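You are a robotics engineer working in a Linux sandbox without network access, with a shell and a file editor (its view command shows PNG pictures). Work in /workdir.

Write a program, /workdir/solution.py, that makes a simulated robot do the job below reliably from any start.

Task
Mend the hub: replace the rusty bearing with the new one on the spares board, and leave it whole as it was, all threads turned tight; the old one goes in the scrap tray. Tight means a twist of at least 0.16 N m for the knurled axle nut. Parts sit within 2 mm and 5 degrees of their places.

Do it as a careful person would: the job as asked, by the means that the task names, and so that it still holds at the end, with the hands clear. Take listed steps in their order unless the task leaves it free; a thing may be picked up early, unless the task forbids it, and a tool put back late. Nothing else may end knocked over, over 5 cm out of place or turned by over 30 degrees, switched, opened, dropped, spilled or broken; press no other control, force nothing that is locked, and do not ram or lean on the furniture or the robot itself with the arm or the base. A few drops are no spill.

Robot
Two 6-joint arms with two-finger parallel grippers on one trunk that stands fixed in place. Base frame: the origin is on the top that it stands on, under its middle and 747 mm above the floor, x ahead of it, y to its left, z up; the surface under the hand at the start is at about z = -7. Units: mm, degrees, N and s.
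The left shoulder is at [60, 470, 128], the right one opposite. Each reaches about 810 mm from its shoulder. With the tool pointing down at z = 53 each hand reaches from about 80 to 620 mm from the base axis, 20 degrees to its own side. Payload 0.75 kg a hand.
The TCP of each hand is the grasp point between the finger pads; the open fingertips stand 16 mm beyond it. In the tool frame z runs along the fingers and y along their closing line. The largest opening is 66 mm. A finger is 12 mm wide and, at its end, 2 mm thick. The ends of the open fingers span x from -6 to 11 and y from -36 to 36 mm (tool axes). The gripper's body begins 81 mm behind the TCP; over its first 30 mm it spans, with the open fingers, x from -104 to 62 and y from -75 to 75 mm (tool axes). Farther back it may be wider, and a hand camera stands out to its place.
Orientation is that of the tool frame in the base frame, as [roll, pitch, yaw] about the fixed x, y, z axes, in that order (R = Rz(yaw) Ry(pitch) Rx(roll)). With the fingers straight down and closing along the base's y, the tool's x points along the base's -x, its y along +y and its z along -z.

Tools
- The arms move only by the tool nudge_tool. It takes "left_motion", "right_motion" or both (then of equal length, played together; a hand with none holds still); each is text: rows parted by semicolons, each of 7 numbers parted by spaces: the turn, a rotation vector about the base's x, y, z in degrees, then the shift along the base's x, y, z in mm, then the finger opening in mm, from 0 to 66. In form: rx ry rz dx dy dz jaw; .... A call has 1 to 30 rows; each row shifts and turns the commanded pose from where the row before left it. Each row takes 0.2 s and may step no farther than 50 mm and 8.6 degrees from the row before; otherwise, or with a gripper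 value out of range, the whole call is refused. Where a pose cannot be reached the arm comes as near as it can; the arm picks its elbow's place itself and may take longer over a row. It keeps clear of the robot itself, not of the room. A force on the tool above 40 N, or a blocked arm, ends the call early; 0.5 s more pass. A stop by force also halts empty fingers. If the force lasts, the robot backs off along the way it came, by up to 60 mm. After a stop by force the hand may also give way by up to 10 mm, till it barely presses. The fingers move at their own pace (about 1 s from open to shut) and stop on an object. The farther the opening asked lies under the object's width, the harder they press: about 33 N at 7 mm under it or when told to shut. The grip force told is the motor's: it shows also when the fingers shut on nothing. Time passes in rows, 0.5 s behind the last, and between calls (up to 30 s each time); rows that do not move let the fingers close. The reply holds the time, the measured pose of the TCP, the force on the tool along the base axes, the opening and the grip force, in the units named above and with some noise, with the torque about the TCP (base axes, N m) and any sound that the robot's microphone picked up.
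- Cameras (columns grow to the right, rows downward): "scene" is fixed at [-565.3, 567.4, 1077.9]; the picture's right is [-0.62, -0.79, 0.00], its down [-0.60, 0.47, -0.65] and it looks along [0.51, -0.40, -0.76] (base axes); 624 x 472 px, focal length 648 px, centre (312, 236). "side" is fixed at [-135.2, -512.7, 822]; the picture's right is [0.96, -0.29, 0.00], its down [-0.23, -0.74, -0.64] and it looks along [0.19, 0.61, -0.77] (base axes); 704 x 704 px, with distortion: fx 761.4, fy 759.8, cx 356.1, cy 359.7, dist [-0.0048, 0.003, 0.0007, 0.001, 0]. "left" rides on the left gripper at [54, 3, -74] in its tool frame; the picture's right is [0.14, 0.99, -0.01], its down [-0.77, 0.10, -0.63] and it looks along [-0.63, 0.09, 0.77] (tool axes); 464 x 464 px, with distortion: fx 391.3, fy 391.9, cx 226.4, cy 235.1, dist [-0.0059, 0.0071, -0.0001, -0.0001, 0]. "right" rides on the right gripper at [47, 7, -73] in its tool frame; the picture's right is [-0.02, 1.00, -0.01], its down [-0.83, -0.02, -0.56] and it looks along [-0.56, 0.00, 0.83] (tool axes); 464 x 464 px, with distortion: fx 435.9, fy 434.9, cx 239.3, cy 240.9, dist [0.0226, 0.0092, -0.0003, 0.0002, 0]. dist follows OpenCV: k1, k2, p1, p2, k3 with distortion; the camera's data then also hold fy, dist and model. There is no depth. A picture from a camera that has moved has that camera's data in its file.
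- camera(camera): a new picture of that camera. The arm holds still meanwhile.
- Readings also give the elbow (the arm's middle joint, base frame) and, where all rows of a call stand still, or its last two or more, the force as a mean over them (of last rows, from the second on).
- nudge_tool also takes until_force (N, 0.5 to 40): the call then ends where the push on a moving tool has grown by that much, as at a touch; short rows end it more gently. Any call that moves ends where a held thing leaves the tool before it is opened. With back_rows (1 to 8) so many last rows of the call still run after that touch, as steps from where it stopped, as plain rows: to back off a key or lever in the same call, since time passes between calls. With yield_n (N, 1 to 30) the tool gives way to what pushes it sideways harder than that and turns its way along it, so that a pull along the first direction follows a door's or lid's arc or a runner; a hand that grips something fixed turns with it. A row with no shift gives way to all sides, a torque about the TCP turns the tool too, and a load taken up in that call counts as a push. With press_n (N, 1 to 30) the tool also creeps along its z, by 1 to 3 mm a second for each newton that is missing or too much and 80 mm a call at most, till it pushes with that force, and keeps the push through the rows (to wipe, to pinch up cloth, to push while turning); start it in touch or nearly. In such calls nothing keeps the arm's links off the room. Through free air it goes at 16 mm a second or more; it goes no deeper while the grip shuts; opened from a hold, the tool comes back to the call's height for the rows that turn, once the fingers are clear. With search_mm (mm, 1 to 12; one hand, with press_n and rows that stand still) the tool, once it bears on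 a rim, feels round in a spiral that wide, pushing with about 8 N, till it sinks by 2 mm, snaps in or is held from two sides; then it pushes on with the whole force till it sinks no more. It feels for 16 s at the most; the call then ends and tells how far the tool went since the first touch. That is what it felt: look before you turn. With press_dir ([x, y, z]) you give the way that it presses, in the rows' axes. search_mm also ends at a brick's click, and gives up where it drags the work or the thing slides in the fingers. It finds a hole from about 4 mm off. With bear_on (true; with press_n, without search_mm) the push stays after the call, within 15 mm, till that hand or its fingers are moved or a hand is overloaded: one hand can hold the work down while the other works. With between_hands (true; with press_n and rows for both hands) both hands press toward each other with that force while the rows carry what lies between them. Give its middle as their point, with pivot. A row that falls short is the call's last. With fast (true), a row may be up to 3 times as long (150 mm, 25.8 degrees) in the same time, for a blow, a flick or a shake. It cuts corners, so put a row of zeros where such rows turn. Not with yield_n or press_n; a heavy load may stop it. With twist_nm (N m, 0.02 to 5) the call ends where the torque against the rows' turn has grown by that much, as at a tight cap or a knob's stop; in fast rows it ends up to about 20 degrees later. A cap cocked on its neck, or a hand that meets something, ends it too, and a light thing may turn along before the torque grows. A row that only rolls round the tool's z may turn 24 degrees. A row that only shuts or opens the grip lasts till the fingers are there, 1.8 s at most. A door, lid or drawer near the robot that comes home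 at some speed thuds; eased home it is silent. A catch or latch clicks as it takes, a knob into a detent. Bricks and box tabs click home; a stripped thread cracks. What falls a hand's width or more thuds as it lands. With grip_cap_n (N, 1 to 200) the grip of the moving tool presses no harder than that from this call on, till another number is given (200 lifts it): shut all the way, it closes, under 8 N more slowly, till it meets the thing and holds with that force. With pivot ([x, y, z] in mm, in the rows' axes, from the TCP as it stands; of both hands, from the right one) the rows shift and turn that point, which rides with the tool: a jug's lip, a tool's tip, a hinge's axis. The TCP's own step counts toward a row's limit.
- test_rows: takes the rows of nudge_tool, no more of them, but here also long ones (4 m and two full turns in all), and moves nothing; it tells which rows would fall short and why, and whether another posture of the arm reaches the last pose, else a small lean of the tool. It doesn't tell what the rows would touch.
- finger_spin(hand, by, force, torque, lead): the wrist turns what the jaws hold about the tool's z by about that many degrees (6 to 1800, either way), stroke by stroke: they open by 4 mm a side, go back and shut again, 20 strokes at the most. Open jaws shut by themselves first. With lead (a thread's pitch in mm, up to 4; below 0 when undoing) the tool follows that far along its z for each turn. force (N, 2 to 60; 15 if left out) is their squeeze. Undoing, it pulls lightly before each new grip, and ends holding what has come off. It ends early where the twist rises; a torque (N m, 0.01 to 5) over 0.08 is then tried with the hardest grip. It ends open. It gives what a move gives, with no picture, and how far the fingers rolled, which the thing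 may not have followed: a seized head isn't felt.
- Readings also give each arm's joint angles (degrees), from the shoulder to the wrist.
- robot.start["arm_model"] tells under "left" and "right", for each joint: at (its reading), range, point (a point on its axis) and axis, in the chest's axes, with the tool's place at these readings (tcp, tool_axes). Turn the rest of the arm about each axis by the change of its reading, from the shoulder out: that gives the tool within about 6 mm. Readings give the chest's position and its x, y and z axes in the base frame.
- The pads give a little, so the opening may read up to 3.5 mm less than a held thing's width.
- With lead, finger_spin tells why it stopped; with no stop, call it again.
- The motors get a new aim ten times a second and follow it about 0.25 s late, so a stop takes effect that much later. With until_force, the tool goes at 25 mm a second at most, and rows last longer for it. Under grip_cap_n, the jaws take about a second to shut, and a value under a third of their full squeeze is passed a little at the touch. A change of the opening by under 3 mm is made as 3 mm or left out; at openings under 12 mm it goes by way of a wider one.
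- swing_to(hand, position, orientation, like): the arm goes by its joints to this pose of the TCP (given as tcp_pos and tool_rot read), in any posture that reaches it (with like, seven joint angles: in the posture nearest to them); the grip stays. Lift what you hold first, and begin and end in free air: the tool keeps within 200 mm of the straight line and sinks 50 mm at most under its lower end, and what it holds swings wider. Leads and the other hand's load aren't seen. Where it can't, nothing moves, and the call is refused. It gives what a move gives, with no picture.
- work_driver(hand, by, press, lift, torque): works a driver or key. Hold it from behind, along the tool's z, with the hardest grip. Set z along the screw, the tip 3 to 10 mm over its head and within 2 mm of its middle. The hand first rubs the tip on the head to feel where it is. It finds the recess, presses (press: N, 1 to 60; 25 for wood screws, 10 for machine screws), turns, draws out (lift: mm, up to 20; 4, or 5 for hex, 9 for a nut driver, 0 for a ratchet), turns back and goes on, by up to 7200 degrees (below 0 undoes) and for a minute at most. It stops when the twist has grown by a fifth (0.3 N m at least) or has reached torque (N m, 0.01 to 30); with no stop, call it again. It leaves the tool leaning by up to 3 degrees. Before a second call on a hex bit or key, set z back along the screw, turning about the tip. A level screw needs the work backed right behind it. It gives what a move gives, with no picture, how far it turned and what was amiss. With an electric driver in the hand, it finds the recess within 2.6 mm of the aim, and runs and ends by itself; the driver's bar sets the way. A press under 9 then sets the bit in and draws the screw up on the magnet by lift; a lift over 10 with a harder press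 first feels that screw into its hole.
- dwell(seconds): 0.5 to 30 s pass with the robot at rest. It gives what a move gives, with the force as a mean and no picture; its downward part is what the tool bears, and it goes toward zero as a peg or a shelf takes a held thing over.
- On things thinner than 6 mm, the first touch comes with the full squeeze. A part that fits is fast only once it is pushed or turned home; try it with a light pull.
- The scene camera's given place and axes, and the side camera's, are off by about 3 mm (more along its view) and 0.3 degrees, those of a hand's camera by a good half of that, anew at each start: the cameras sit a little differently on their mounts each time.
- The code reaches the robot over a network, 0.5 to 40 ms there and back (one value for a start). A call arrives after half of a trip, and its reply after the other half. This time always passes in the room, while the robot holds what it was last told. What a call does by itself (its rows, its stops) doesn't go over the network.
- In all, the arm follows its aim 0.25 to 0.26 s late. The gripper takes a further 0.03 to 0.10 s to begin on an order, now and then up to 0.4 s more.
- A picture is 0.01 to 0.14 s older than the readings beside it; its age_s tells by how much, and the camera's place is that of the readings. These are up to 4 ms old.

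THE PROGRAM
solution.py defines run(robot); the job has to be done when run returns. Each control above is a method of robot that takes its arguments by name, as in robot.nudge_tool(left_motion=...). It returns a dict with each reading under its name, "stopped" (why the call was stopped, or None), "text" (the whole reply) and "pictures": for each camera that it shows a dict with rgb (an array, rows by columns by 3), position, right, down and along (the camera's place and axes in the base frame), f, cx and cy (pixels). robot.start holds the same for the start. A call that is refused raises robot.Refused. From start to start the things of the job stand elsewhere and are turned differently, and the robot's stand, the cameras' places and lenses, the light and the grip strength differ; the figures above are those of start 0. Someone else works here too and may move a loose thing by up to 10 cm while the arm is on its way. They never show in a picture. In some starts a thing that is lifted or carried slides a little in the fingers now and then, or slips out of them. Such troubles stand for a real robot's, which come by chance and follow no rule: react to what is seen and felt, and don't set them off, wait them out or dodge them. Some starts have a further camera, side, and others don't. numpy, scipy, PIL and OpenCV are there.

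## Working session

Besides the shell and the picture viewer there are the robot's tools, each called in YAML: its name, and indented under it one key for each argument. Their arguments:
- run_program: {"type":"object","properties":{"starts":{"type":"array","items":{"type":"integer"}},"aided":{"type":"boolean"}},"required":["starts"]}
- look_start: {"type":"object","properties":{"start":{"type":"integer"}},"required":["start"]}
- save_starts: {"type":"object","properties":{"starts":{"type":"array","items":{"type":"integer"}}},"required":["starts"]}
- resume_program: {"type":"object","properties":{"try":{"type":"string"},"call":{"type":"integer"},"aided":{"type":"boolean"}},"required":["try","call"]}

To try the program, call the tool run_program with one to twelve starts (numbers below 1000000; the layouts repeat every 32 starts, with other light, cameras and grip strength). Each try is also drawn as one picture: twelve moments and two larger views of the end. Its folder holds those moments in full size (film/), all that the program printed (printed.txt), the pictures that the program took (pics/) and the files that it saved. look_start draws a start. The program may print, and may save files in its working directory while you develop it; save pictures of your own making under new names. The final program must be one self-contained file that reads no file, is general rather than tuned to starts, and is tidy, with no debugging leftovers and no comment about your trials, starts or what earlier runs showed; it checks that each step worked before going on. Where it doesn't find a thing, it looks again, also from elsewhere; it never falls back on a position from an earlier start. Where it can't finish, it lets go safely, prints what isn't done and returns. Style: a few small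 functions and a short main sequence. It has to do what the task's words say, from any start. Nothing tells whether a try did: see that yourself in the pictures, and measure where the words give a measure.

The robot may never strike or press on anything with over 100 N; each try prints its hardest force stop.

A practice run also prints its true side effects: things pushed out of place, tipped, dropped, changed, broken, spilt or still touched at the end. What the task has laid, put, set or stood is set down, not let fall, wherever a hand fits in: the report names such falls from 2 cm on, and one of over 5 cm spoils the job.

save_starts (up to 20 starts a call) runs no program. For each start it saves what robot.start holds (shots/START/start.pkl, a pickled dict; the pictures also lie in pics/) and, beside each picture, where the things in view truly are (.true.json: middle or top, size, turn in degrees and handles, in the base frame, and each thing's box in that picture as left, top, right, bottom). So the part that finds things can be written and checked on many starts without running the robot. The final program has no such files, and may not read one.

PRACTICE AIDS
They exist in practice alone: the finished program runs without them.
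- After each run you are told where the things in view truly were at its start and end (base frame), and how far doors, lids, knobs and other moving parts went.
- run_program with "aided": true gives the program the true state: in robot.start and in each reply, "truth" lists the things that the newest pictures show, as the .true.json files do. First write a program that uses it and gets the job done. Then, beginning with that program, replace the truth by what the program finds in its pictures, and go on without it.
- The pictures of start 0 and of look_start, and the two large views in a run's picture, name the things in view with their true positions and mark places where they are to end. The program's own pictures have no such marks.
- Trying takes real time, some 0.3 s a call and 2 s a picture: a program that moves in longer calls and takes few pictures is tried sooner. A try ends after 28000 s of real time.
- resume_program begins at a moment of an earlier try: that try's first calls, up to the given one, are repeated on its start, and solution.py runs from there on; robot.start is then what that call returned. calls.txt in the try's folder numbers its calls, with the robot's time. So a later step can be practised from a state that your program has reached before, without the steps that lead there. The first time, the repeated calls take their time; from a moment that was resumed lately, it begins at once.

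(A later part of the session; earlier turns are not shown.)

run_program:
  starts: [1,2,4,8,10,17,26,29]
  aided: true

```text
start 1: the program ran to its end; ended at 56 s after 28 calls; force stops 0; side effects: none; picture: runs/025_start1/film.png
truly, at the start (base frame, mm): axle stand middle [188.0, 82.0, 68.0], turned -145.0 degrees; hub shell middle [188.0, 82.0, 79.0], turned -145.0 degrees; bearing middle [67.0, -260.0, 9.0], turned 52.0 degrees; dust cap middle [188.0, 82.0, 122.0], turned -145.0 degrees; knurled axle nut middle [188.0, 82.0, 136.0], turned 67.0 degrees; rusty bearing middle [188.0, 82.0, 111.0], turned -145.0 degrees; scrap tray top [180.0, 251.0, 0.0], turned 84.0 degrees; hub leaflet middle [397.0, -95.0, 129.0], turned -89.0 degrees; scrap tray middle [180.0, 251.0, 7.0], turned -96.0 degrees; orange t-shirt middle [525.0, 384.0, 29.0], its own corners (two of the hem, then the upper outer ends) [[532.0, 470.0, -2.0], [531.0, 391.0, -2.0], [417.0, 363.0, -3.0], [611.0, 421.0, -3.0]], the middle of its top edge [475.0, 304.0, -2.0], 21% lying open; spares board middle [37.0, -245.0, 1.0], turned -66.0 degrees
truly, at the end (base frame, mm): axle stand middle [188.0, 82.0, 68.0], turned -145.0 degrees; hub shell middle [188.0, 82.0, 79.0], turned -145.0 degrees; bearing middle [67.0, -260.0, 9.0], turned 52.0 degrees; dust cap middle [188.0, 82.0, 122.0], turned -145.0 degrees; knurled axle nut middle [188.0, 82.0, 136.0], turned 67.0 degrees; rusty bearing middle [188.0, 82.0, 111.0], turned -145.0 degrees; scrap tray top [180.0, 251.0, 0.0], turned 84.0 degrees; orange t-shirt middle [525.0, 384.0, 29.0], its own corners (two of the hem, then the upper outer ends) [[532.0, 470.0, -2.0], [531.0, 391.0, -2.0], [417.0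, 363.0, -3.0], [611.0, 421.0, -3.0]], the middle of its top edge [475.0, 304.0, -2.0], 21% lying open; scrap tray middle [180.0, 251.0, 7.0], turned -96.0 degrees; hub leaflet middle [397.0, -95.0, 129.0], turned -89.0 degrees

start 2: the program ran to its end; ended at 51 s after 28 calls; force stops 0; side effects: none; picture: runs/025_start2/film.png
truly, at the start (base frame, mm): axle stand middle [181.0, -166.0, 67.0], turned -102.0 degrees; bearing middle [181.0, -310.0, 11.0], turned 158.0 degrees; hub shell middle [181.0, -166.0, 78.0], turned -102.0 degrees; bearing middle [181.0, -166.0, 109.0], turned -102.0 degrees; dust cap middle [181.0, -166.0, 120.0], turned -102.0 degrees; knurled axle nut middle [181.0, -166.0, 132.0], turned -102.0 degrees; scrap tray top [88.0, 135.0, 2.0], turned 100.0 degrees; orange t-shirt middle [295.0, 445.0, 30.0], its own corners (two of the hem, then the upper outer ends) [[259.0, 523.0, 0.0], [297.0, 454.0, 0.0], [212.0, 373.0, -1.0], [352.0, 519.0, -1.0]], the middle of its top edge [291.0, 351.0, 0.0], 21% lying open; spares board middle [217.0, -305.0, 2.0], turned -55.0 degrees
truly, at the end (base frame, mm): axle stand middle [181.0, -166.0, 67.0], turned -102.0 degrees; bearing middle [181.0, -310.0, 11.0], turned 158.0 degrees; hub shell middle [181.0, -166.0, 78.0], turned -102.0 degrees; bearing middle [181.0, -166.0, 109.0], turned -102.0 degrees; dust cap middle [181.0, -166.0, 120.0], turned -102.0 degrees; knurled axle nut middle [181.0, -166.0, 132.0], turned -102.0 degrees; scrap tray top [88.0, 135.0, 2.0], turned 100.0 degrees; orange t-shirt middle [295.0, 445.0, 30.0], its own corners (two of the hem, then the upper outer ends) [[259.0, 523.0, 0.0], [297.0, 454.0, 0.0], [212.0, 373.0, -1.0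], [352.0, 519.0, -1.0]], the middle of its top edge [291.0, 351.0, 0.0], 21% lying open; spares board middle [217.0, -305.0, 2.0], turned -55.0 degrees

start 4: the program ran to its end; ended at 53 s after 29 calls; force stops 0; side effects: none; picture: runs/025_start4/film.png
truly, at the start (base frame, mm): axle stand middle [128.0, -162.0, 73.0], turned -11.0 degrees; bearing middle [147.0, -337.0, 7.0], turned 35.0 degrees; hub shell middle [128.0, -162.0, 86.0], turned -11.0 degrees; bearing middle [128.0, -162.0, 122.0], turned -11.0 degrees; dust cap middle [128.0, -162.0, 134.0], turned -11.0 degrees; knurled axle nut middle [128.0, -162.0, 152.0], turned 68.0 degrees; scrap tray top [114.0, 152.0, -3.0], turned 50.0 degrees; orange t-shirt middle [398.0, 435.0, 26.0], its own corners (two of the hem, then the upper outer ends) [[379.0, 519.0, -5.0], [401.0, 443.0, -5.0], [301.0, 382.0, -6.0], [469.0, 495.0, -6.0]], the middle of its top edge [374.0, 344.0, -5.0], 21% lying open; spares board middle [157.0, -305.0, -2.0], turned -72.0 degrees; hub leaflet middle [419.0, -3.0, 126.0], turned -77.0 degrees
truly, at the end (base frame, mm): axle stand middle [128.0, -162.0, 73.0], turned -11.0 degrees; bearing middle [147.0, -337.0, 7.0], turned 35.0 degrees; hub shell middle [128.0, -162.0, 86.0], turned -11.0 degrees; bearing middle [128.0, -162.0, 122.0], turned -11.0 degrees; dust cap middle [128.0, -162.0, 134.0], turned -11.0 degrees; knurled axle nut middle [128.0, -162.0, 152.0], turned 68.0 degrees; scrap tray top [114.0, 152.0, -3.0], turned 50.0 degrees; spares board middle [157.0, -305.0, -2.0], turned -72.0 degrees

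start 8: the program ran to its end; ended at 51 s after 28 calls; force stops 0; side effects: none; picture: runs/025_start8/film.png
truly, at the start (base frame, mm): axle stand middle [159.0, 177.0, 76.0], turned 146.0 degrees; bearing middle [9.0, 315.0, 12.0], turned 94.0 degrees; hub shell middle [159.0, 177.0, 89.0], turned 146.0 degrees; bearing middle [159.0, 177.0, 124.0], turned 146.0 degrees; dust cap middle [159.0, 177.0, 136.0], turned 146.0 degrees; knurled axle nut middle [159.0, 177.0, 152.0], turned -22.0 degrees; scrap tray top [73.0, -161.0, 2.0], turned -107.0 degrees; spares board middle [34.0, 309.0, 3.0], turned 80.0 degrees
truly, at the end (base frame, mm): axle stand middle [159.0, 177.0, 76.0], turned 146.0 degrees; bearing middle [9.0, 315.0, 12.0], turned 94.0 degrees; hub shell middle [159.0, 177.0, 89.0], turned 146.0 degrees; bearing middle [159.0, 177.0, 124.0], turned 146.0 degrees; dust cap middle [159.0, 177.0, 136.0], turned 146.0 degrees; knurled axle nut middle [159.0, 177.0, 152.0], turned -22.0 degrees; scrap tray top [73.0, -161.0, 2.0], turned -107.0 degrees; spares board middle [34.0, 309.0, 3.0], turned 80.0 degrees

start 10: the program ran to its end; ended at 53 s after 28 calls; force stops 0; side effects: none; picture: runs/025_start10/film.png
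truly, at the start (base frame, mm): axle stand middle [208.0, -99.0, 71.0], turned -67.0 degrees; hub shell middle [208.0, -99.0, 83.0], turned -67.0 degrees; bearing middle [174.0, -292.0, 6.0], turned 74.0 degrees; dust cap middle [208.0, -99.0, 130.0], turned -67.0 degrees; knurled axle nut middle [208.0, -99.0, 147.0], turned -162.0 degrees; rusty bearing middle [208.0, -99.0, 118.0], turned -67.0 degrees; scrap tray top [59.0, 264.0, -3.0], turned 67.0 degrees; orange t-shirt middle [283.0, 512.0, 25.0], its own corners (two of the hem, then the upper outer ends) [[252.0, 593.0, -6.0], [285.0, 521.0, -6.0], [196.0, 446.0, -6.0], [344.0, 583.0, -6.0]], the middle of its top edge [274.0, 419.0, -5.0], 21% lying open; spares board middle [149.0, -263.0, -3.0], turned -82.0 degrees; hub leaflet middle [389.0, 93.0, 125.0], turned -74.0 degrees
truly, at the end (base frame, mm): axle stand middle [208.0, -99.0, 71.0], turned -67.0 degrees; hub shell middle [208.0, -99.0, 83.0], turned -67.0 degrees; bearing middle [174.0, -292.0, 6.0], turned 74.0 degrees; dust cap middle [208.0, -99.0, 130.0], turned -67.0 degrees; knurled axle nut middle [208.0, -99.0, 147.0], turned -162.0 degrees; rusty bearing middle [208.0, -99.0, 118.0], turned -67.0 degrees; scrap tray top [59.0, 264.0, -3.0], turned 67.0 degrees; orange t-shirt middle [283.0, 512.0, 25.0], its own corners (two of the hem, then the upper outer ends) [[252.0, 593.0, -6.0], [285.0, 521.0, -6.0], [196.0, 446.0, -6.0], [344.0, 583.0, -6.0]], the middle of its top edge [274.0, 419.0, -5.0], 21% lying open; spares board middle [149.0, -263.0, -3.0], turned -82.0 degrees; hub leaflet middle [389.0, 93.0, 125.0], turned -74.0 degrees; scrap tray middle [59.0, 264.0, 3.0], turned -113.0 degrees

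start 17: the program ran to its end; ended at 54 s after 29 calls; force stops 0; side effects: none; picture: runs/025_start17/film.png
truly, at the start (base frame, mm): axle stand middle [69.0, -148.0, 70.0], turned -99.0 degrees; hub shell middle [69.0, -148.0, 81.0], turned -99.0 degrees; bearing middle [181.0, -376.0, 11.0], turned -157.0 degrees; dust cap middle [69.0, -148.0, 123.0], turned -99.0 degrees; knurled axle nut middle [69.0, -148.0, 138.0], turned 126.0 degrees; rusty bearing middle [69.0, -148.0, 112.0], turned -99.0 degrees; scrap tray top [193.0, 141.0, 3.0], turned 77.0 degrees; orange t-shirt middle [488.0, 369.0, 32.0], its own corners (two of the hem, then the upper outer ends) [[483.0, 456.0, 1.0], [493.0, 377.0, 1.0], [385.0, 333.0, 0.0], [568.0, 418.0, 0.0]], the middle of its top edge [451.0, 283.0, 1.0], 21% lying open; spares board middle [156.0, -331.0, 3.0], turned -106.0 degrees; hub leaflet middle [463.0, -97.0, 132.0], turned -104.0 degrees
truly, at the end (base frame, mm): axle stand middle [69.0, -148.0, 70.0], turned -99.0 degrees; hub shell middle [69.0, -148.0, 81.0], turned -99.0 degrees; bearing middle [181.0, -376.0, 11.0], turned -157.0 degrees; dust cap middle [69.0, -148.0, 123.0], turned -99.0 degrees; knurled axle nut middle [69.0, -148.0, 138.0], turned 126.0 degrees; rusty bearing middle [69.0, -148.0, 112.0], turned -99.0 degrees; scrap tray top [193.0, 141.0, 3.0], turned 77.0 degrees; orange t-shirt middle [488.0, 369.0, 32.0], its own corners (two of the hem, then the upper outer ends) [[483.0, 456.0, 1.0], [493.0, 377.0, 1.0], [385.0, 333.0, 0.0], [568.0, 418.0, 0.0]], the middle of its top edge [451.0, 283.0, 1.0], 21% lying open; spares board middle [156.0, -331.0, 3.0], turned -106.0 degrees; hub leaflet middle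 [463.0, -97.0, 132.0], turned -104.0 degrees; scrap tray middle [193.0, 141.0, 10.0], turned -103.0 degrees

start 26: the program ran to its end; ended at 55 s after 28 calls; force stops 0; side effects: none; picture: runs/025_start26/film.png
truly, at the start (base frame, mm): axle stand middle [236.0, 90.0, 74.0], turned -40.0 degrees; hub shell middle [236.0, 90.0, 87.0], turned -40.0 degrees; bearing middle [206.0, -296.0, 7.0], turned 21.0 degrees; dust cap middle [236.0, 90.0, 135.0], turned -40.0 degrees; knurled axle nut middle [236.0, 90.0, 150.0], turned 124.0 degrees; rusty bearing middle [236.0, 90.0, 123.0], turned -40.0 degrees; scrap tray top [162.0, 250.0, -2.0], turned 108.0 degrees; hub leaflet middle [461.0, 39.0, 127.0], turned -94.0 degrees; scrap tray middle [162.0, 250.0, 5.0], turned -72.0 degrees; orange t-shirt middle [413.0, 478.0, 26.0], its own corners (two of the hem, then the upper outer ends) [[391.0, 561.0, -4.0], [416.0, 486.0, -4.0], [318.0, 422.0, -5.0], [482.0, 541.0, -5.0]], the middle of its top edge [392.0, 386.0, -4.0], 21% lying open; spares board middle [217.0, -279.0, -2.0], turned -67.0 degrees
truly, at the end (base frame, mm): axle stand middle [236.0, 90.0, 74.0], turned -40.0 degrees; hub shell middle [236.0, 90.0, 87.0], turned -40.0 degrees; bearing middle [206.0, -296.0, 7.0], turned 21.0 degrees; dust cap middle [236.0, 90.0, 135.0], turned -40.0 degrees; knurled axle nut middle [236.0, 90.0, 150.0], turned 124.0 degrees; rusty bearing middle [236.0, 90.0, 123.0], turned -40.0 degrees; scrap tray top [162.0, 250.0, -2.0], turned 108.0 degrees; orange t-shirt middle [413.0, 478.0, 26.0], its own corners (two of the hem, then the upper outer ends) [[391.0, 561.0, -4.0], [416.0, 486.0, -4.0], [318.0, 422.0, -5.0],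 [482.0, 541.0, -5.0]], the middle of its top edge [392.0, 386.0, -4.0], 21% lying open; spares board middle [217.0, -279.0, -2.0], turned -67.0 degrees; scrap tray middle [162.0, 250.0, 5.0], turned -72.0 degrees

start 29: the program ran to its end; ended at 54 s after 28 calls; force stops 0; side effects: none; picture: runs/025_start29/film.png
truly, at the start (base frame, mm): axle stand middle [171.0, -84.0, 64.0], turned -17.0 degrees; bearing middle [117.0, -301.0, -2.0], turned 144.0 degrees; hub shell middle [171.0, -84.0, 76.0], turned -17.0 degrees; bearing middle [171.0, -84.0, 107.0], turned -17.0 degrees; dust cap middle [171.0, -84.0, 118.0], turned -17.0 degrees; knurled axle nut middle [171.0, -84.0, 134.0], turned -21.0 degrees; scrap tray top [152.0, 80.0, -3.0], turned 71.0 degrees; hub leaflet middle [418.0, -131.0, 126.0], turned -118.0 degrees; orange t-shirt middle [518.0, 300.0, 25.0], its own corners (two of the hem, then the upper outer ends) [[521.0, 387.0, -5.0], [523.0, 307.0, -6.0], [411.0, 273.0, -6.0], [602.0, 341.0, -6.0]], the middle of its top edge [472.0, 218.0, -5.0], 21% lying open; spares board middle [179.0, -340.0, -3.0], turned -109.0 degrees
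truly, at the end (base frame, mm): axle stand middle [171.0, -84.0, 64.0], turned -17.0 degrees; bearing middle [117.0, -301.0, -2.0], turned 144.0 degrees; hub shell middle [171.0, -84.0, 76.0], turned -17.0 degrees; bearing middle [171.0, -84.0, 107.0], turned -17.0 degrees; dust cap middle [171.0, -84.0, 118.0], turned -17.0 degrees; knurled axle nut middle [171.0, -84.0, 134.0], turned -21.0 degrees; scrap tray top [152.0, 80.0, -3.0], turned 71.0 degrees; orange t-shirt middle [518.0, 300.0, 25.0], its own corners (two of the hem, then the upper outer ends) [[521.0, 387.0, -5.0], [523.0, 307.0, -6.0], [411.0, 273.0, -6.0], [602.0, 341.0, -6.0]], the middle of its top edge [472.0, 218.0, -5.0], 21% lying open; spares board middle [179.0, -340.0, -3.0], turned -109.0 degrees; hub leaflet middle [418.0, -131.0, 126.0], turned -118.0 degrees
```

```bash
cd /workdir; for d in runs/025*; do echo $d; grep -E "hub \[|!|travel" $d/dbg.txt | cut -c1-200;  grep -B1 drift $d/all.txt | grep -v '^--' | sed 's/  */ /g' | cut -c1-260; grep see $d/all.txt | awk '{printf "%s ", $NF}'; echo; done
```

```text
runs/025_start1
6/7 hub [190.  85.   0.] true [188.0, 82.0, 68.0] size [0.97 0.97 0.97] [-4.0, 140.0]
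18/30 adjust [ 0.01 0.22 0.24 -0.58 1.17 -0.51] [8.45 3.01 1.91] [-0.91 0.77 0.19] 0.9456 [ 0.6 -0.1 -0.2 -0.5 0.8 -0.6 1.6 0.2 -0.6 -0.7 -0.3 0.2 -0.2 -0.7 0.6 -0.6 -0. 0.5]
18/30 drift [ 4.63 6.63 -0.74] hub err [2. 3.] 31.73348641395569
27/50 adjust [-0.01 -0.2 -0.13 2.41 -0.14 -2.72] [6.72 3.71 0.25] [-0.08 -1.34 0.07] 0.9456 [-0.5 0.2 -0.2 0.7 -0.6 0.2 -0.8 -0.3 0. 0.7 0.6 -0.2]
27/50 drift [-0.83 7.74 4.89] hub err [2. 3.] 50.48968482017517
0.3 0.31 0.29 0.31 0.3 0.25 0.53 0.58 0.54 0.53 
runs/025_start10
6/4 hub [225. -95.   0.] true [208.0, -99.0, 71.0] size [1.05 1.06 1.05] [-7.0, 149.0]
18/27 adjust [-0.01 0.84 -0.2 -2.86 0.32 -0.06] [12.42 6.91 3.66] [-2.7 0.19 0.65] 1.0171 [ 1. -9. 8.1 0.2 -1.6 -0.2 0. 1. -0.3 0.7 -0.1 -0.3 -1. 0.6 -1.6 -1.1 3.9 -0.4]
18/27 drift [22.94 4.99 -0.73] hub err [17. 4.] 28.530368328094482
27/46 adjust [ 0.01 0.43 -0.03 2.66 -0.11 -2.75] [ 8.61 -2.12 3.29] [-2.26 -0.13 1.32] 1.0171 [ 0.2 -0.6 -1.1 -0.3 0.1 0.1 0.5 0.6 0.8 -0.4 -0.2 -0.8]
27/46 drift [17.28 -3.25 4.19] hub err [17. 4.] 44.235347747802734
0.42 0.45 0.41 0.4 0.46 0.41 0.61 0.5 0.62 0.59 
runs/025_start17
6/4 hub [  70. -145.    0.] true [69.0, -148.0, 70.0] size [0.95 0.94 0.95] [-1.0, 140.0]
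18/27 adjust [ 0. 0.02 0.06 -0.64 -0.29 0.22] [-1.68 3.04 2.48] [-0.68 0.04 -1.55] 0.9334 [ 0.5 -0.6 -1.7 -0.3 0.1 0.7 -0. -0.3 0.2 -0.1 0.3 0.2 -0.5 -0.2 -0.3 0.4 0.6 0.3]
18/27 drift [0.55 4.16 2.05] hub err [1. 3.] 27.870448112487793
27/47 adjust [-0.02 1.16 -0.69 2.4 0.18 -2.98] [-8.75 -1.18 1.29] [-1.35 -0.3 0.05] 0.9334 [-0.1 -0.3 -0.1 -0. 0.1 0.6 0.8 -0.3 -0.2 -0.6 0.4 -0.7]
27/47 drift [-0.48 -4.36 -4.59] hub err [1. 3.] 43.11698508262634
0.58 0.61 0.6 0.6 0.57 0.57 0.64 0.57 0.64 0.6 
runs/025_start2
6/4 hub [ 175. -160.    0.] true [181.0, -166.0, 67.0] size [0.93 0.93 0.93] [-2.0, 136.0]
18/27 adjust [ 0. -0.1 -0.04 2.96 -0.73 -1.97] [-3.04 2.3 6.29] [-1.69 -1.9 -0.76] 0.9273 [ 0.1 -0.3 -0. 0.3 -0.1 0. -0.4 0.1 0.1 0.4 -0.1 -0.5 -0.2 0.4 0.5 -0. -0.1 -0.1]
18/27 drift [-13.24 7.13 6.66] hub err [-6. 6.] 30.273587942123413
27/44 adjust [-0.02 0.39 0.04 2.6 1.01 -0.2 ] [-10.21 1.35 8.63] [ 0.54 0.55 -0.35] 0.9273 [ 0.1 -0.2 0.6 -0.3 0. 0.1 0.3 0.3 -0.4 -0.2 -0.1 0.1]
27/44 drift [-1.15 5.64 5.09] hub err [-6. 6.] 47.040616512298584
0.58 0.58 0.56 0.6 0.59 0.59 0.51 0.47 0.5 0.47 
runs/025_start26
6/7 hub [235.  90.   0.] true [236.0, 90.0, 74.0] size [1.08 1.08 1.08] [-6.0, 155.0]
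18/30 adjust [ 0. 0.49 0.42 1.09 0.71 -0.96] [ 2.02 -1.39 5.42] [-0.86 0.52 -0.16] 1.0607 [-0. -0.3 -0.1 -0. 0.1 -0.1 -0.6 0.6 -0. 0.3 -0.2 -0.2 -0.1 0.4 0.1 0.4 -0.6 0.2]
18/30 drift [ 3.91 3.4 -0.07] hub err [-1. 0.] 31.596977949142456
27/50 adjust [-0.01 0.56 -0.21 1.09 1.03 -4.56] [ 5.03 -1.67 5.97] [-3.38 -0.58 0.52] 1.0607 [-0.2 -0.3 0. 0.1 -0.1 -0.4 0.2 0. 0.6 -0. 0.1 -0.9]
27/50 drift [ 0.47 -2.53 2.3 ] hub err [-1. 0.] 47.27023482322693
0.56 0.55 0.56 0.55 0.53 0.53 0.58 0.58 0.61 0.57 
runs/025_start29
6/5 hub [165. -85.   0.] true [171.0, -84.0, 64.0] size [0.96 0.96 0.97] [-7.0, 136.0]
18/28 adjust [ 0.01 0.25 -0.21 -1.19 0.88 0.86] [-7.05 0.75 10.89] [-1.21 -0.77 -0.04] 0.9589 [ 0.6 0.3 0.7 0.2 0.2 -0. 1.5 -0.1 0. -0.6 -0.5 -0.7 0.1 -0. -0.4 -1.8 -0.1 0.3]
18/28 drift [-3.1 -2.05 10.33] hub err [-6. -1.] 27.388016939163208
27/47 adjust [-0.02 0.11 -0.14 -0. -0.82 -0.61] [-9.12 0.33 10.37] [ 1.52 -1.08 -0.8 ] 0.9589 [-0.2 -0.1 0.4 -0.2 0.3 0.2 0.8 -0.1 0.2 -0.2 -0.1 -0.1]
27/47 drift [-9.34 -3.22 10.41] hub err [-6. -1.] 42.92210125923157
0.62 0.59 0.62 0.57 0.6 0.58 0.63 0.66 0.63 0.65 
runs/025_start4
6/4 hub [ 130. -155.    0.] true [128.0, -162.0, 73.0] size [1.07 1.08 1.08] [-7.0, 153.0]
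18/27 adjust [ 0. 0.35 -0. 2.64 -2.43 0.13] [-2.28 4.34 9.63] [ 0.6 -0.35 -0.23] 1.0725 [ 0.6 0.3 -1.9 0.2 -0.8 0.4 -0.1 0.5 0.4 0.4 0.3 -0.2 -0.1 -0.5 0.2 -0.8 0.2 0.6]
18/27 drift [-11.03 14.86 7.79] hub err [2. 7.] 30.083683252334595
27/46 adjust [ 0.02 0.18 -0.14 -0.05 2.07 -1.81] [10.37 9.17 13.43] [-0.4 1.13 -0.59] 1.0725 [ 0.3 -0.3 0.9 -0.4 0.2 0.1 0.8 0.5 -0.8 -0.8 -0.4 0.2]
27/46 drift [10.69 16.15 10.65] hub err [2. 7.] 47.53523302078247
0.55 0.59 0.59 0.6 0.61 0.59 0.45 0.45 0.46 0.35 
runs/025_start8
6/4 hub [155. 185.   0.] true [159.0, 177.0, 76.0] size [1.05 1.06 1.05] [-2.0, 155.0]
18/26 adjust [ 0.01 0.25 -0.36 -3.43 2.29 -0. ] [ 7.5 13.13 4.35] [-0.64 -0.15 0.89] 1.0514 [ 0.2 -0. -0.4 -1. -0. 1.2 -0.1 1.7 -0.8 0.5 -0.1 0.3 -0.5 -0.8 0.3 0.8 -0.4 -0.9]
18/26 drift [-6.15 16.38 4.12] hub err [-4. 8.] 28.058539152145386
27/45 adjust [ 0.02 0.32 0.51 -1.27 -1.05 -0.05] [-9.38 7.41 9.12] [ 0.35 -1.74 -0.93] 1.0514 [-0.3 -0.9 1.8 0.1 0.6 -0.1 0.8 -0.2 0.3 -0.4 0.4 -1. ]
27/45 drift [-4.62 7.59 1.9 ] hub err [-4. 8.] 46.58903193473816
0.53 0.59 0.51 0.58 0.53 0.53 0.64 0.6 0.64 0.53 
```

```bash
cd /workdir && ls && wc -l src/*.py && cat src/a_head.py src/b_vision.py
```

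```text
__pycache__
dev
pics
runs
shots
solution.py
src
start0
tmp
  104 src/a_head.py
  165 src/b_vision.py
  153 src/c_arm.py
  175 src/d_bench.py
   25 src/y_debug.py
  622 total
"""Replace the rusty bearing of a hub that stands on its axle stand, and scrap the old one.

Lengths are in mm, and z counts from the table top. A pose is a 4 x 4 matrix: a tool's has its origin at
the pinch point between the fingertips, a part's in the middle of its underside.
"""
from dataclasses import dataclass, field, replace
from functools import cached_property
from itertools import product

import cv2
import numpy as np
from numpy.linalg import inv, norm
from scipy import ndimage
from scipy.optimize import least_squares
from scipy.spatial.transform import Rotation


class Trouble(Exception):
    """A step did not work."""


# ---------------------------------------------------------------- parts

@dataclass(eq=False)
class Part:
    """A turned part, described by its nominal measures."""
    name: str
    solids: list                        # cylinders: radius, from height, to height
    rings: list                         # further circular edges: radius, height
    colour: str = ''
    patches: list = ()                  # circles that have (+1) or lack (-1) the colour: radius, height, sign
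    seat: float = 0                     # height of its underside on the axle
    pinch: float = 0                    # height at which it is gripped
    width: float = 0                    # its width there
    pose: np.ndarray = field(default_factory=lambda: np.eye(4))

    @property
    def height(self):
        return max(top for _, _, top in self.solids)

    @property
    def radius(self):
        return max(radius for radius, _, _ in self.solids)


AXLE_TOP, PITCH, LOWER_SEAT, UPPER_SEAT = 148, 2, 48, 114
AXLE = Part('axle', [(21, 16, 36), (10, 36, 48), (5.5, 48, AXLE_TOP)], [])
BEARING = Part('new bearing', [(16, 0, 10)], [(6.2, 10), (9.3, 10), (13.4, 10)], 'blue',
               [(10.5, 10, 1), (12.3, 10, 1), (21, 10, -1)], pinch=9.5, width=32)
RUSTY = replace(BEARING, name='rusty bearing', colour='rust', patches=[(9, 10, 1), (14, 10, 1), (24, 10, -1)])
SPACER = Part('spacer tube', [(8.5, 0, 56)], [(6.3, 56)], 'steel',
              [(7.4, 56, 1), (13, 56, -1)], seat=58, pinch=48, width=17)
SHELL = Part('hub shell', [(19.5, 0, 6.5), (28, 6.5, 9.5), (15, 9.5, 54.5), (28, 54.5, 57.5), (19.5, 57.5, 64)], [],
             'red', [(25, 57.5, 1), (22, 9.5, 1), (12, 32, 1), (48, 32, -1)], seat=54, pinch=62.5, width=39)
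CAP = Part('dust cap', [(17, 0, 3), (10, 3, 13)], [(6.3, 13)], 'black',
           [(8, 13, 1), (14, 3, 1), (23, 3, -1)], seat=124, pinch=8.5, width=20)
NUT = Part('axle nut', [(13.2, 0, 12)], [(6, 12)], 'steel',
           [(8, 12, 1), (11, 12, 1), (22, 12, -1)], seat=137, pinch=6.5, width=26.5)
TRAY = Part('scrap tray', [(70, 0, 21)], [], 'yellow', [(15, 4, 1), (30, 4, 1), (44, 12, 1), (72, 12, -1)])


# ---------------------------------------------------------------- geometry

def turn(vector):
    return cv2.Rodrigues(np.asarray(vector, float))[0]


def frame(place=(0, 0, 0), rotation=np.eye(3)):
    pose = np.eye(4)
    pose[:3, :3], pose[:3, 3] = rotation, place
    return pose


def upright(place, yaw=0):
    return frame(place, turn([0, 0, np.radians(yaw)]))


def gap(pose, other):
    """The shift and the rotation vector that lead from the other pose to this one."""
    return np.r_[pose[:3, 3] - other[:3, 3], Rotation.from_matrix(pose[:3, :3] @ other[:3, :3].T).as_rotvec()]


def shifted(pose, step):
    return frame(pose[:3, 3] + step[:3], turn(step[3:]) @ pose[:3, :3])


def raised(pose, height):
    return frame([0, 0, height]) @ pose


def apply(pose, points):
    return np.asarray(points) @ pose[:3, :3].T + pose[:3, 3]


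def circle(radius, height, count):
    angle = np.arange(count) * 2 * np.pi / count
    return np.c_[radius * np.cos(angle), radius * np.sin(angle), np.full(count, height)]


def lattice(reach, step):
    """Shifts that fill a box of the given half sizes."""
    return np.array(list(product(*(np.arange(-(half // step), half // step + 1) * step for half in reach))))


# ---------------------------------------------------------------- seeing

def ramp(value, low, high):
    return np.clip((value - low) / (high - low), 0, 1)


class View:
    """A picture, the pose of its camera, and which pixels show something else than the fingers."""

    def __init__(self, picture, pose, fingers=()):
        self.lens, self.pose = picture, pose
        self.rgb = np.asarray(picture['rgb'], np.float32)
        self.tones = cv2.GaussianBlur(20 * np.sqrt(self.rgb + 10), (0, 0), 0.7)
        self.clear = np.pad(np.ones(np.subtract(self.rgb.shape[:2], 8), np.float32), 4)
        for corners in fingers:
            cv2.fillConvexPoly(self.clear, cv2.convexHull(self.project(corners).astype(np.int32)), 0)

    def project(self, points):
        lens, local = self.lens, apply(inv(self.pose), points)
        x, y = (np.clip(local[..., k] / np.maximum(local[..., 2], 1), -3, 3) for k in (0, 1))
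        k1, k2, p1, p2, k3 = lens.get('dist', np.zeros(5))
        r = np.minimum(x * x + y * y, 1)
        bulge = 1 + r * (k1 + r * (k2 + r * k3))
        x, y = x * bulge + 2 * p1 * x * y + p2 * (r + 2 * x * x), y * bulge + 2 * p2 * x * y + p1 * (r + 2 * y * y)
        return np.stack([lens['f'] * x + lens['cx'], lens.get('fy', lens['f']) * y + lens['cy']], -1)

    @staticmethod
    def sample(image, pixels):
        return cv2.remap(image, pixels.astype(np.float32), None, cv2.INTER_LINEAR)

    @cached_property
    def hues(self):
        """Logarithms of red over green, of blue over green, and of green."""
        red, green, blue = np.log(cv2.GaussianBlur(self.rgb, (0, 0), 0.7) + 12).transpose(2, 0, 1)
        return red - green, blue - green, green

    def colour(self, name):
        """How much each pixel looks like the named colour, from 0 to 1."""
        red, blue, light = self.hues
        light = light - np.median(light[self.clear > 0])
        return self.clear * {
            'red': ramp(red, 0.4, 0.7) * ramp(blue + 0.25 * red, -0.15, 0),
            'rust': ramp(red, 0.1, 0.22) * ramp(red, 0.9, 0.7) * ramp(blue, -0.05, -0.15) * ramp(blue + 2 * red, -0.2, 0),
            'yellow': ramp(blue, -0.5, -0.8) * ramp(red, 0.45, 0.3),
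            'blue': ramp(blue, 0.12, 0.28) * ramp(blue - red, 0.2, 0.4),
            'steel': ramp(light, 0.05, 0.3) * ramp(np.hypot(red, blue), 0.35, 0.2),
            'black': ramp(light, -0.3, -0.6) * ramp(np.hypot(red, blue), 0.5, 0.3),
        }[name]

    @cached_property
    def grain(self):
        """The way the edges run at each pixel, as a vector of the doubled angle that is 1 long on a clear edge."""
        dx, dy = (cv2.Sobel(self.tones, -1, *order, scale=1 / 8) for order in ((1, 0), (0, 1)))
        tensor = np.dstack([term.sum(2) for term in (dx * dx - dy * dy, 2 * dx * dy, dx * dx + dy * dy)])
        tensor = cv2.GaussianBlur(tensor, (0, 0), 1.5)
        return tensor[..., :2] * (self.clear / (tensor[..., 2] + 3 * np.median(tensor[..., 2]) + 4))[..., None]

    def edges(self, pixels, normals, reach):
        """The nearest clear edge along each normal: its pixel and a weight."""
        along = np.arange(-reach - 1, reach + 1.01, 0.5)
        tones = self.sample(self.tones, pixels[:, None] + along[:, None] * normals[:, None])
        slope = norm(tones[:, 2:] - tones[:, :-2], axis=2)
        before, here, after, along = slope[:, :-2], slope[:, 1:-1], slope[:, 2:], along[2:-2]
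        merit = ((here > before) & (here >= after)) * np.sqrt(here) * np.exp(-(along / reach) ** 2)
        best = np.arange(len(pixels)), merit.argmax(1)
        bend = np.minimum(before[best] - 2 * here[best] + after[best], -1e-6)
        offset = along[best[1]] + np.clip((before[best] - after[best]) / (4 * bend), -0.5, 0.5)
        weight = ramp(here[best], 3, 14) * (merit[best] > 0) * self.sample(self.clear, pixels[None])[0]
        return pixels + offset[:, None] * normals, weight


def unhidden(points, solids, eye):
    """Which of the points the eye sees past the cylinders."""
    seen, ray = np.ones(len(points), bool), eye - points
    for radius, bottom, top in solids:
        ends = (np.array([[bottom + 0.02], [top - 0.02]]) - points[:, 2]) / ray[:, 2]
        first, last = np.maximum(ends.min(0), 0), np.minimum(ends.max(0), 1)
        nearest = np.clip(-(points * ray)[:, :2].sum(1) / (ray * ray)[:, :2].sum(1), first, last)
        seen &= (last <= first) | (norm((points + nearest[:, None] * ray)[:, :2], axis=1) > radius - 0.01)
    return seen


def outline(view, part, pose, size):
    """Points on the visible edges of the part, in its own frame, and the edges' normals in the picture."""
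    eye = apply(inv(pose), view.pose[:3, 3]) / size
    rims = [(radius, height) for radius, *heights in part.solids for height in heights] + list(part.rings)
    points = [circle(radius, height, int(4 * radius) + 16) for radius, height in rims]
    ways = [np.cross([0, 0, 1], ring) for ring in points]
    for (radius, bottom, top), side in product(part.solids, (-1, 1)):
        angle = np.arctan2(eye[1], eye[0]) + side * np.arccos(min(1, radius / norm(eye[:2])))
        heights = np.arange(bottom + 1, top, 2)
        points.append([(radius * np.cos(angle), radius * np.sin(angle), height) for height in heights])
        ways.append([(0, 0, 10)] * len(heights))
    points, ways = np.vstack(points), np.vstack(ways)
    seen = unhidden(points, part.solids, eye)
    points, ways = points[seen] * size, ways[seen] / 100
    normals = (view.project(apply(pose, points + ways)) - view.project(apply(pose, points)))[:, ::-1] * [1, -1]
    return points, normals / norm(normals, axis=1, keepdims=True)


def edge_match(view, part, pose, size, shifts):
    """For each shift of the pose, how well the picture's edges run along the part's."""
    points, normals = outline(view, part, pose, size)
    thin = slice(None, None, len(points) // 120 + 1)
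    (x, y), pixels = normals[thin].T, view.project(apply(pose, points[thin]) + shifts[:, None])
    total = (view.sample(view.grain, pixels) * np.c_[x * x - y * y, 2 * x * y]).sum((1, 2))
    return np.maximum(total, 0) / np.maximum(view.sample(view.clear, pixels).sum(1), 0.6 * len(x))


def colour_match(view, part, pose, size, shifts):
    """For each shift of the pose, how well the part's colour shows on it and ends around it."""
    colour, shares = view.colour(part.colour), []
    for wanted in (1, -1):
        points = np.vstack([circle(radius, height, 16) for radius, height, sign in part.patches if sign == wanted])
        pixels = view.project(apply(pose, points * size) + shifts[:, None])
        seen = np.maximum(view.sample(view.clear, pixels).mean(1), 0.5)
        shares.append(view.sample(colour, pixels).mean(1) / seen)
    return shares[0] * (1 - 0.8 * shares[1])


def match(view, part, pose, size, shifts=np.zeros((1, 3))):
    score = edge_match(view, part, pose, size, shifts)
    return score * np.sqrt(colour_match(view, part, pose, size, shifts)) if part.colour else score


def search(view, part, pose, size, reach, depth=0):
    """The best matching pose within a reach sideways and a depth along the line of sight."""
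    sight = apply(pose, [0, 0, part.height * size]) - view.pose[:3, 3]
    deeper = np.linspace(-depth, depth, 9 if depth else 1)[:, None, None] * sight / norm(sight)
    shifts = lattice((reach, reach, 0), 1.5)
    rough = (colour_match if part.colour else edge_match)(view, part, pose, size, shifts)
    close = []
    for _ in range(3):
        peak = shifts[rough.argmax()]
        rough[norm(shifts - peak, axis=1) < 6] = -1
        close.append((peak + lattice((4, 4, 0), 0.5) + deeper).reshape(-1, 3))
    close = np.vstack(close)
    return frame(close[match(view, part, pose, size, close).argmax()]) @ pose


def fit(view, part, pose, size, play, reaches=(6, 4, 3, 2)):
    """Refine a pose on the picture's edges; play is the likely error of x, y, z (mm) and the tilt (degrees)."""
    middle = frame([0, 0, part.height * size])
    spread = np.r_[play[:3], np.radians([play[3]] * 2)]

    def moved(change):
        return shifted(pose @ middle, np.r_[change * spread, 0]) @ inv(middle)

    def misfit(change):
        across = ((view.project(apply(moved(change), points)) - found) * normals).sum(1) * 3 / reach
        return np.r_[weight * np.sign(across) * np.sqrt(np.log1p(across ** 2)) / 2, change]

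    change = np.zeros(5)
    for reach in reaches:
        points, normals = outline(view, part, moved(change), size)
        found, weight = view.edges(view.project(apply(moved(change), points)), normals, reach)
        change = least_squares(misfit, change, max_nfev=12).x
    return moved(change)


def camera_pose(picture):
    axes = np.transpose([picture['right'], picture['down'], picture['along']])
    return frame(picture['position'], Rotation.from_matrix(axes).as_matrix())
```

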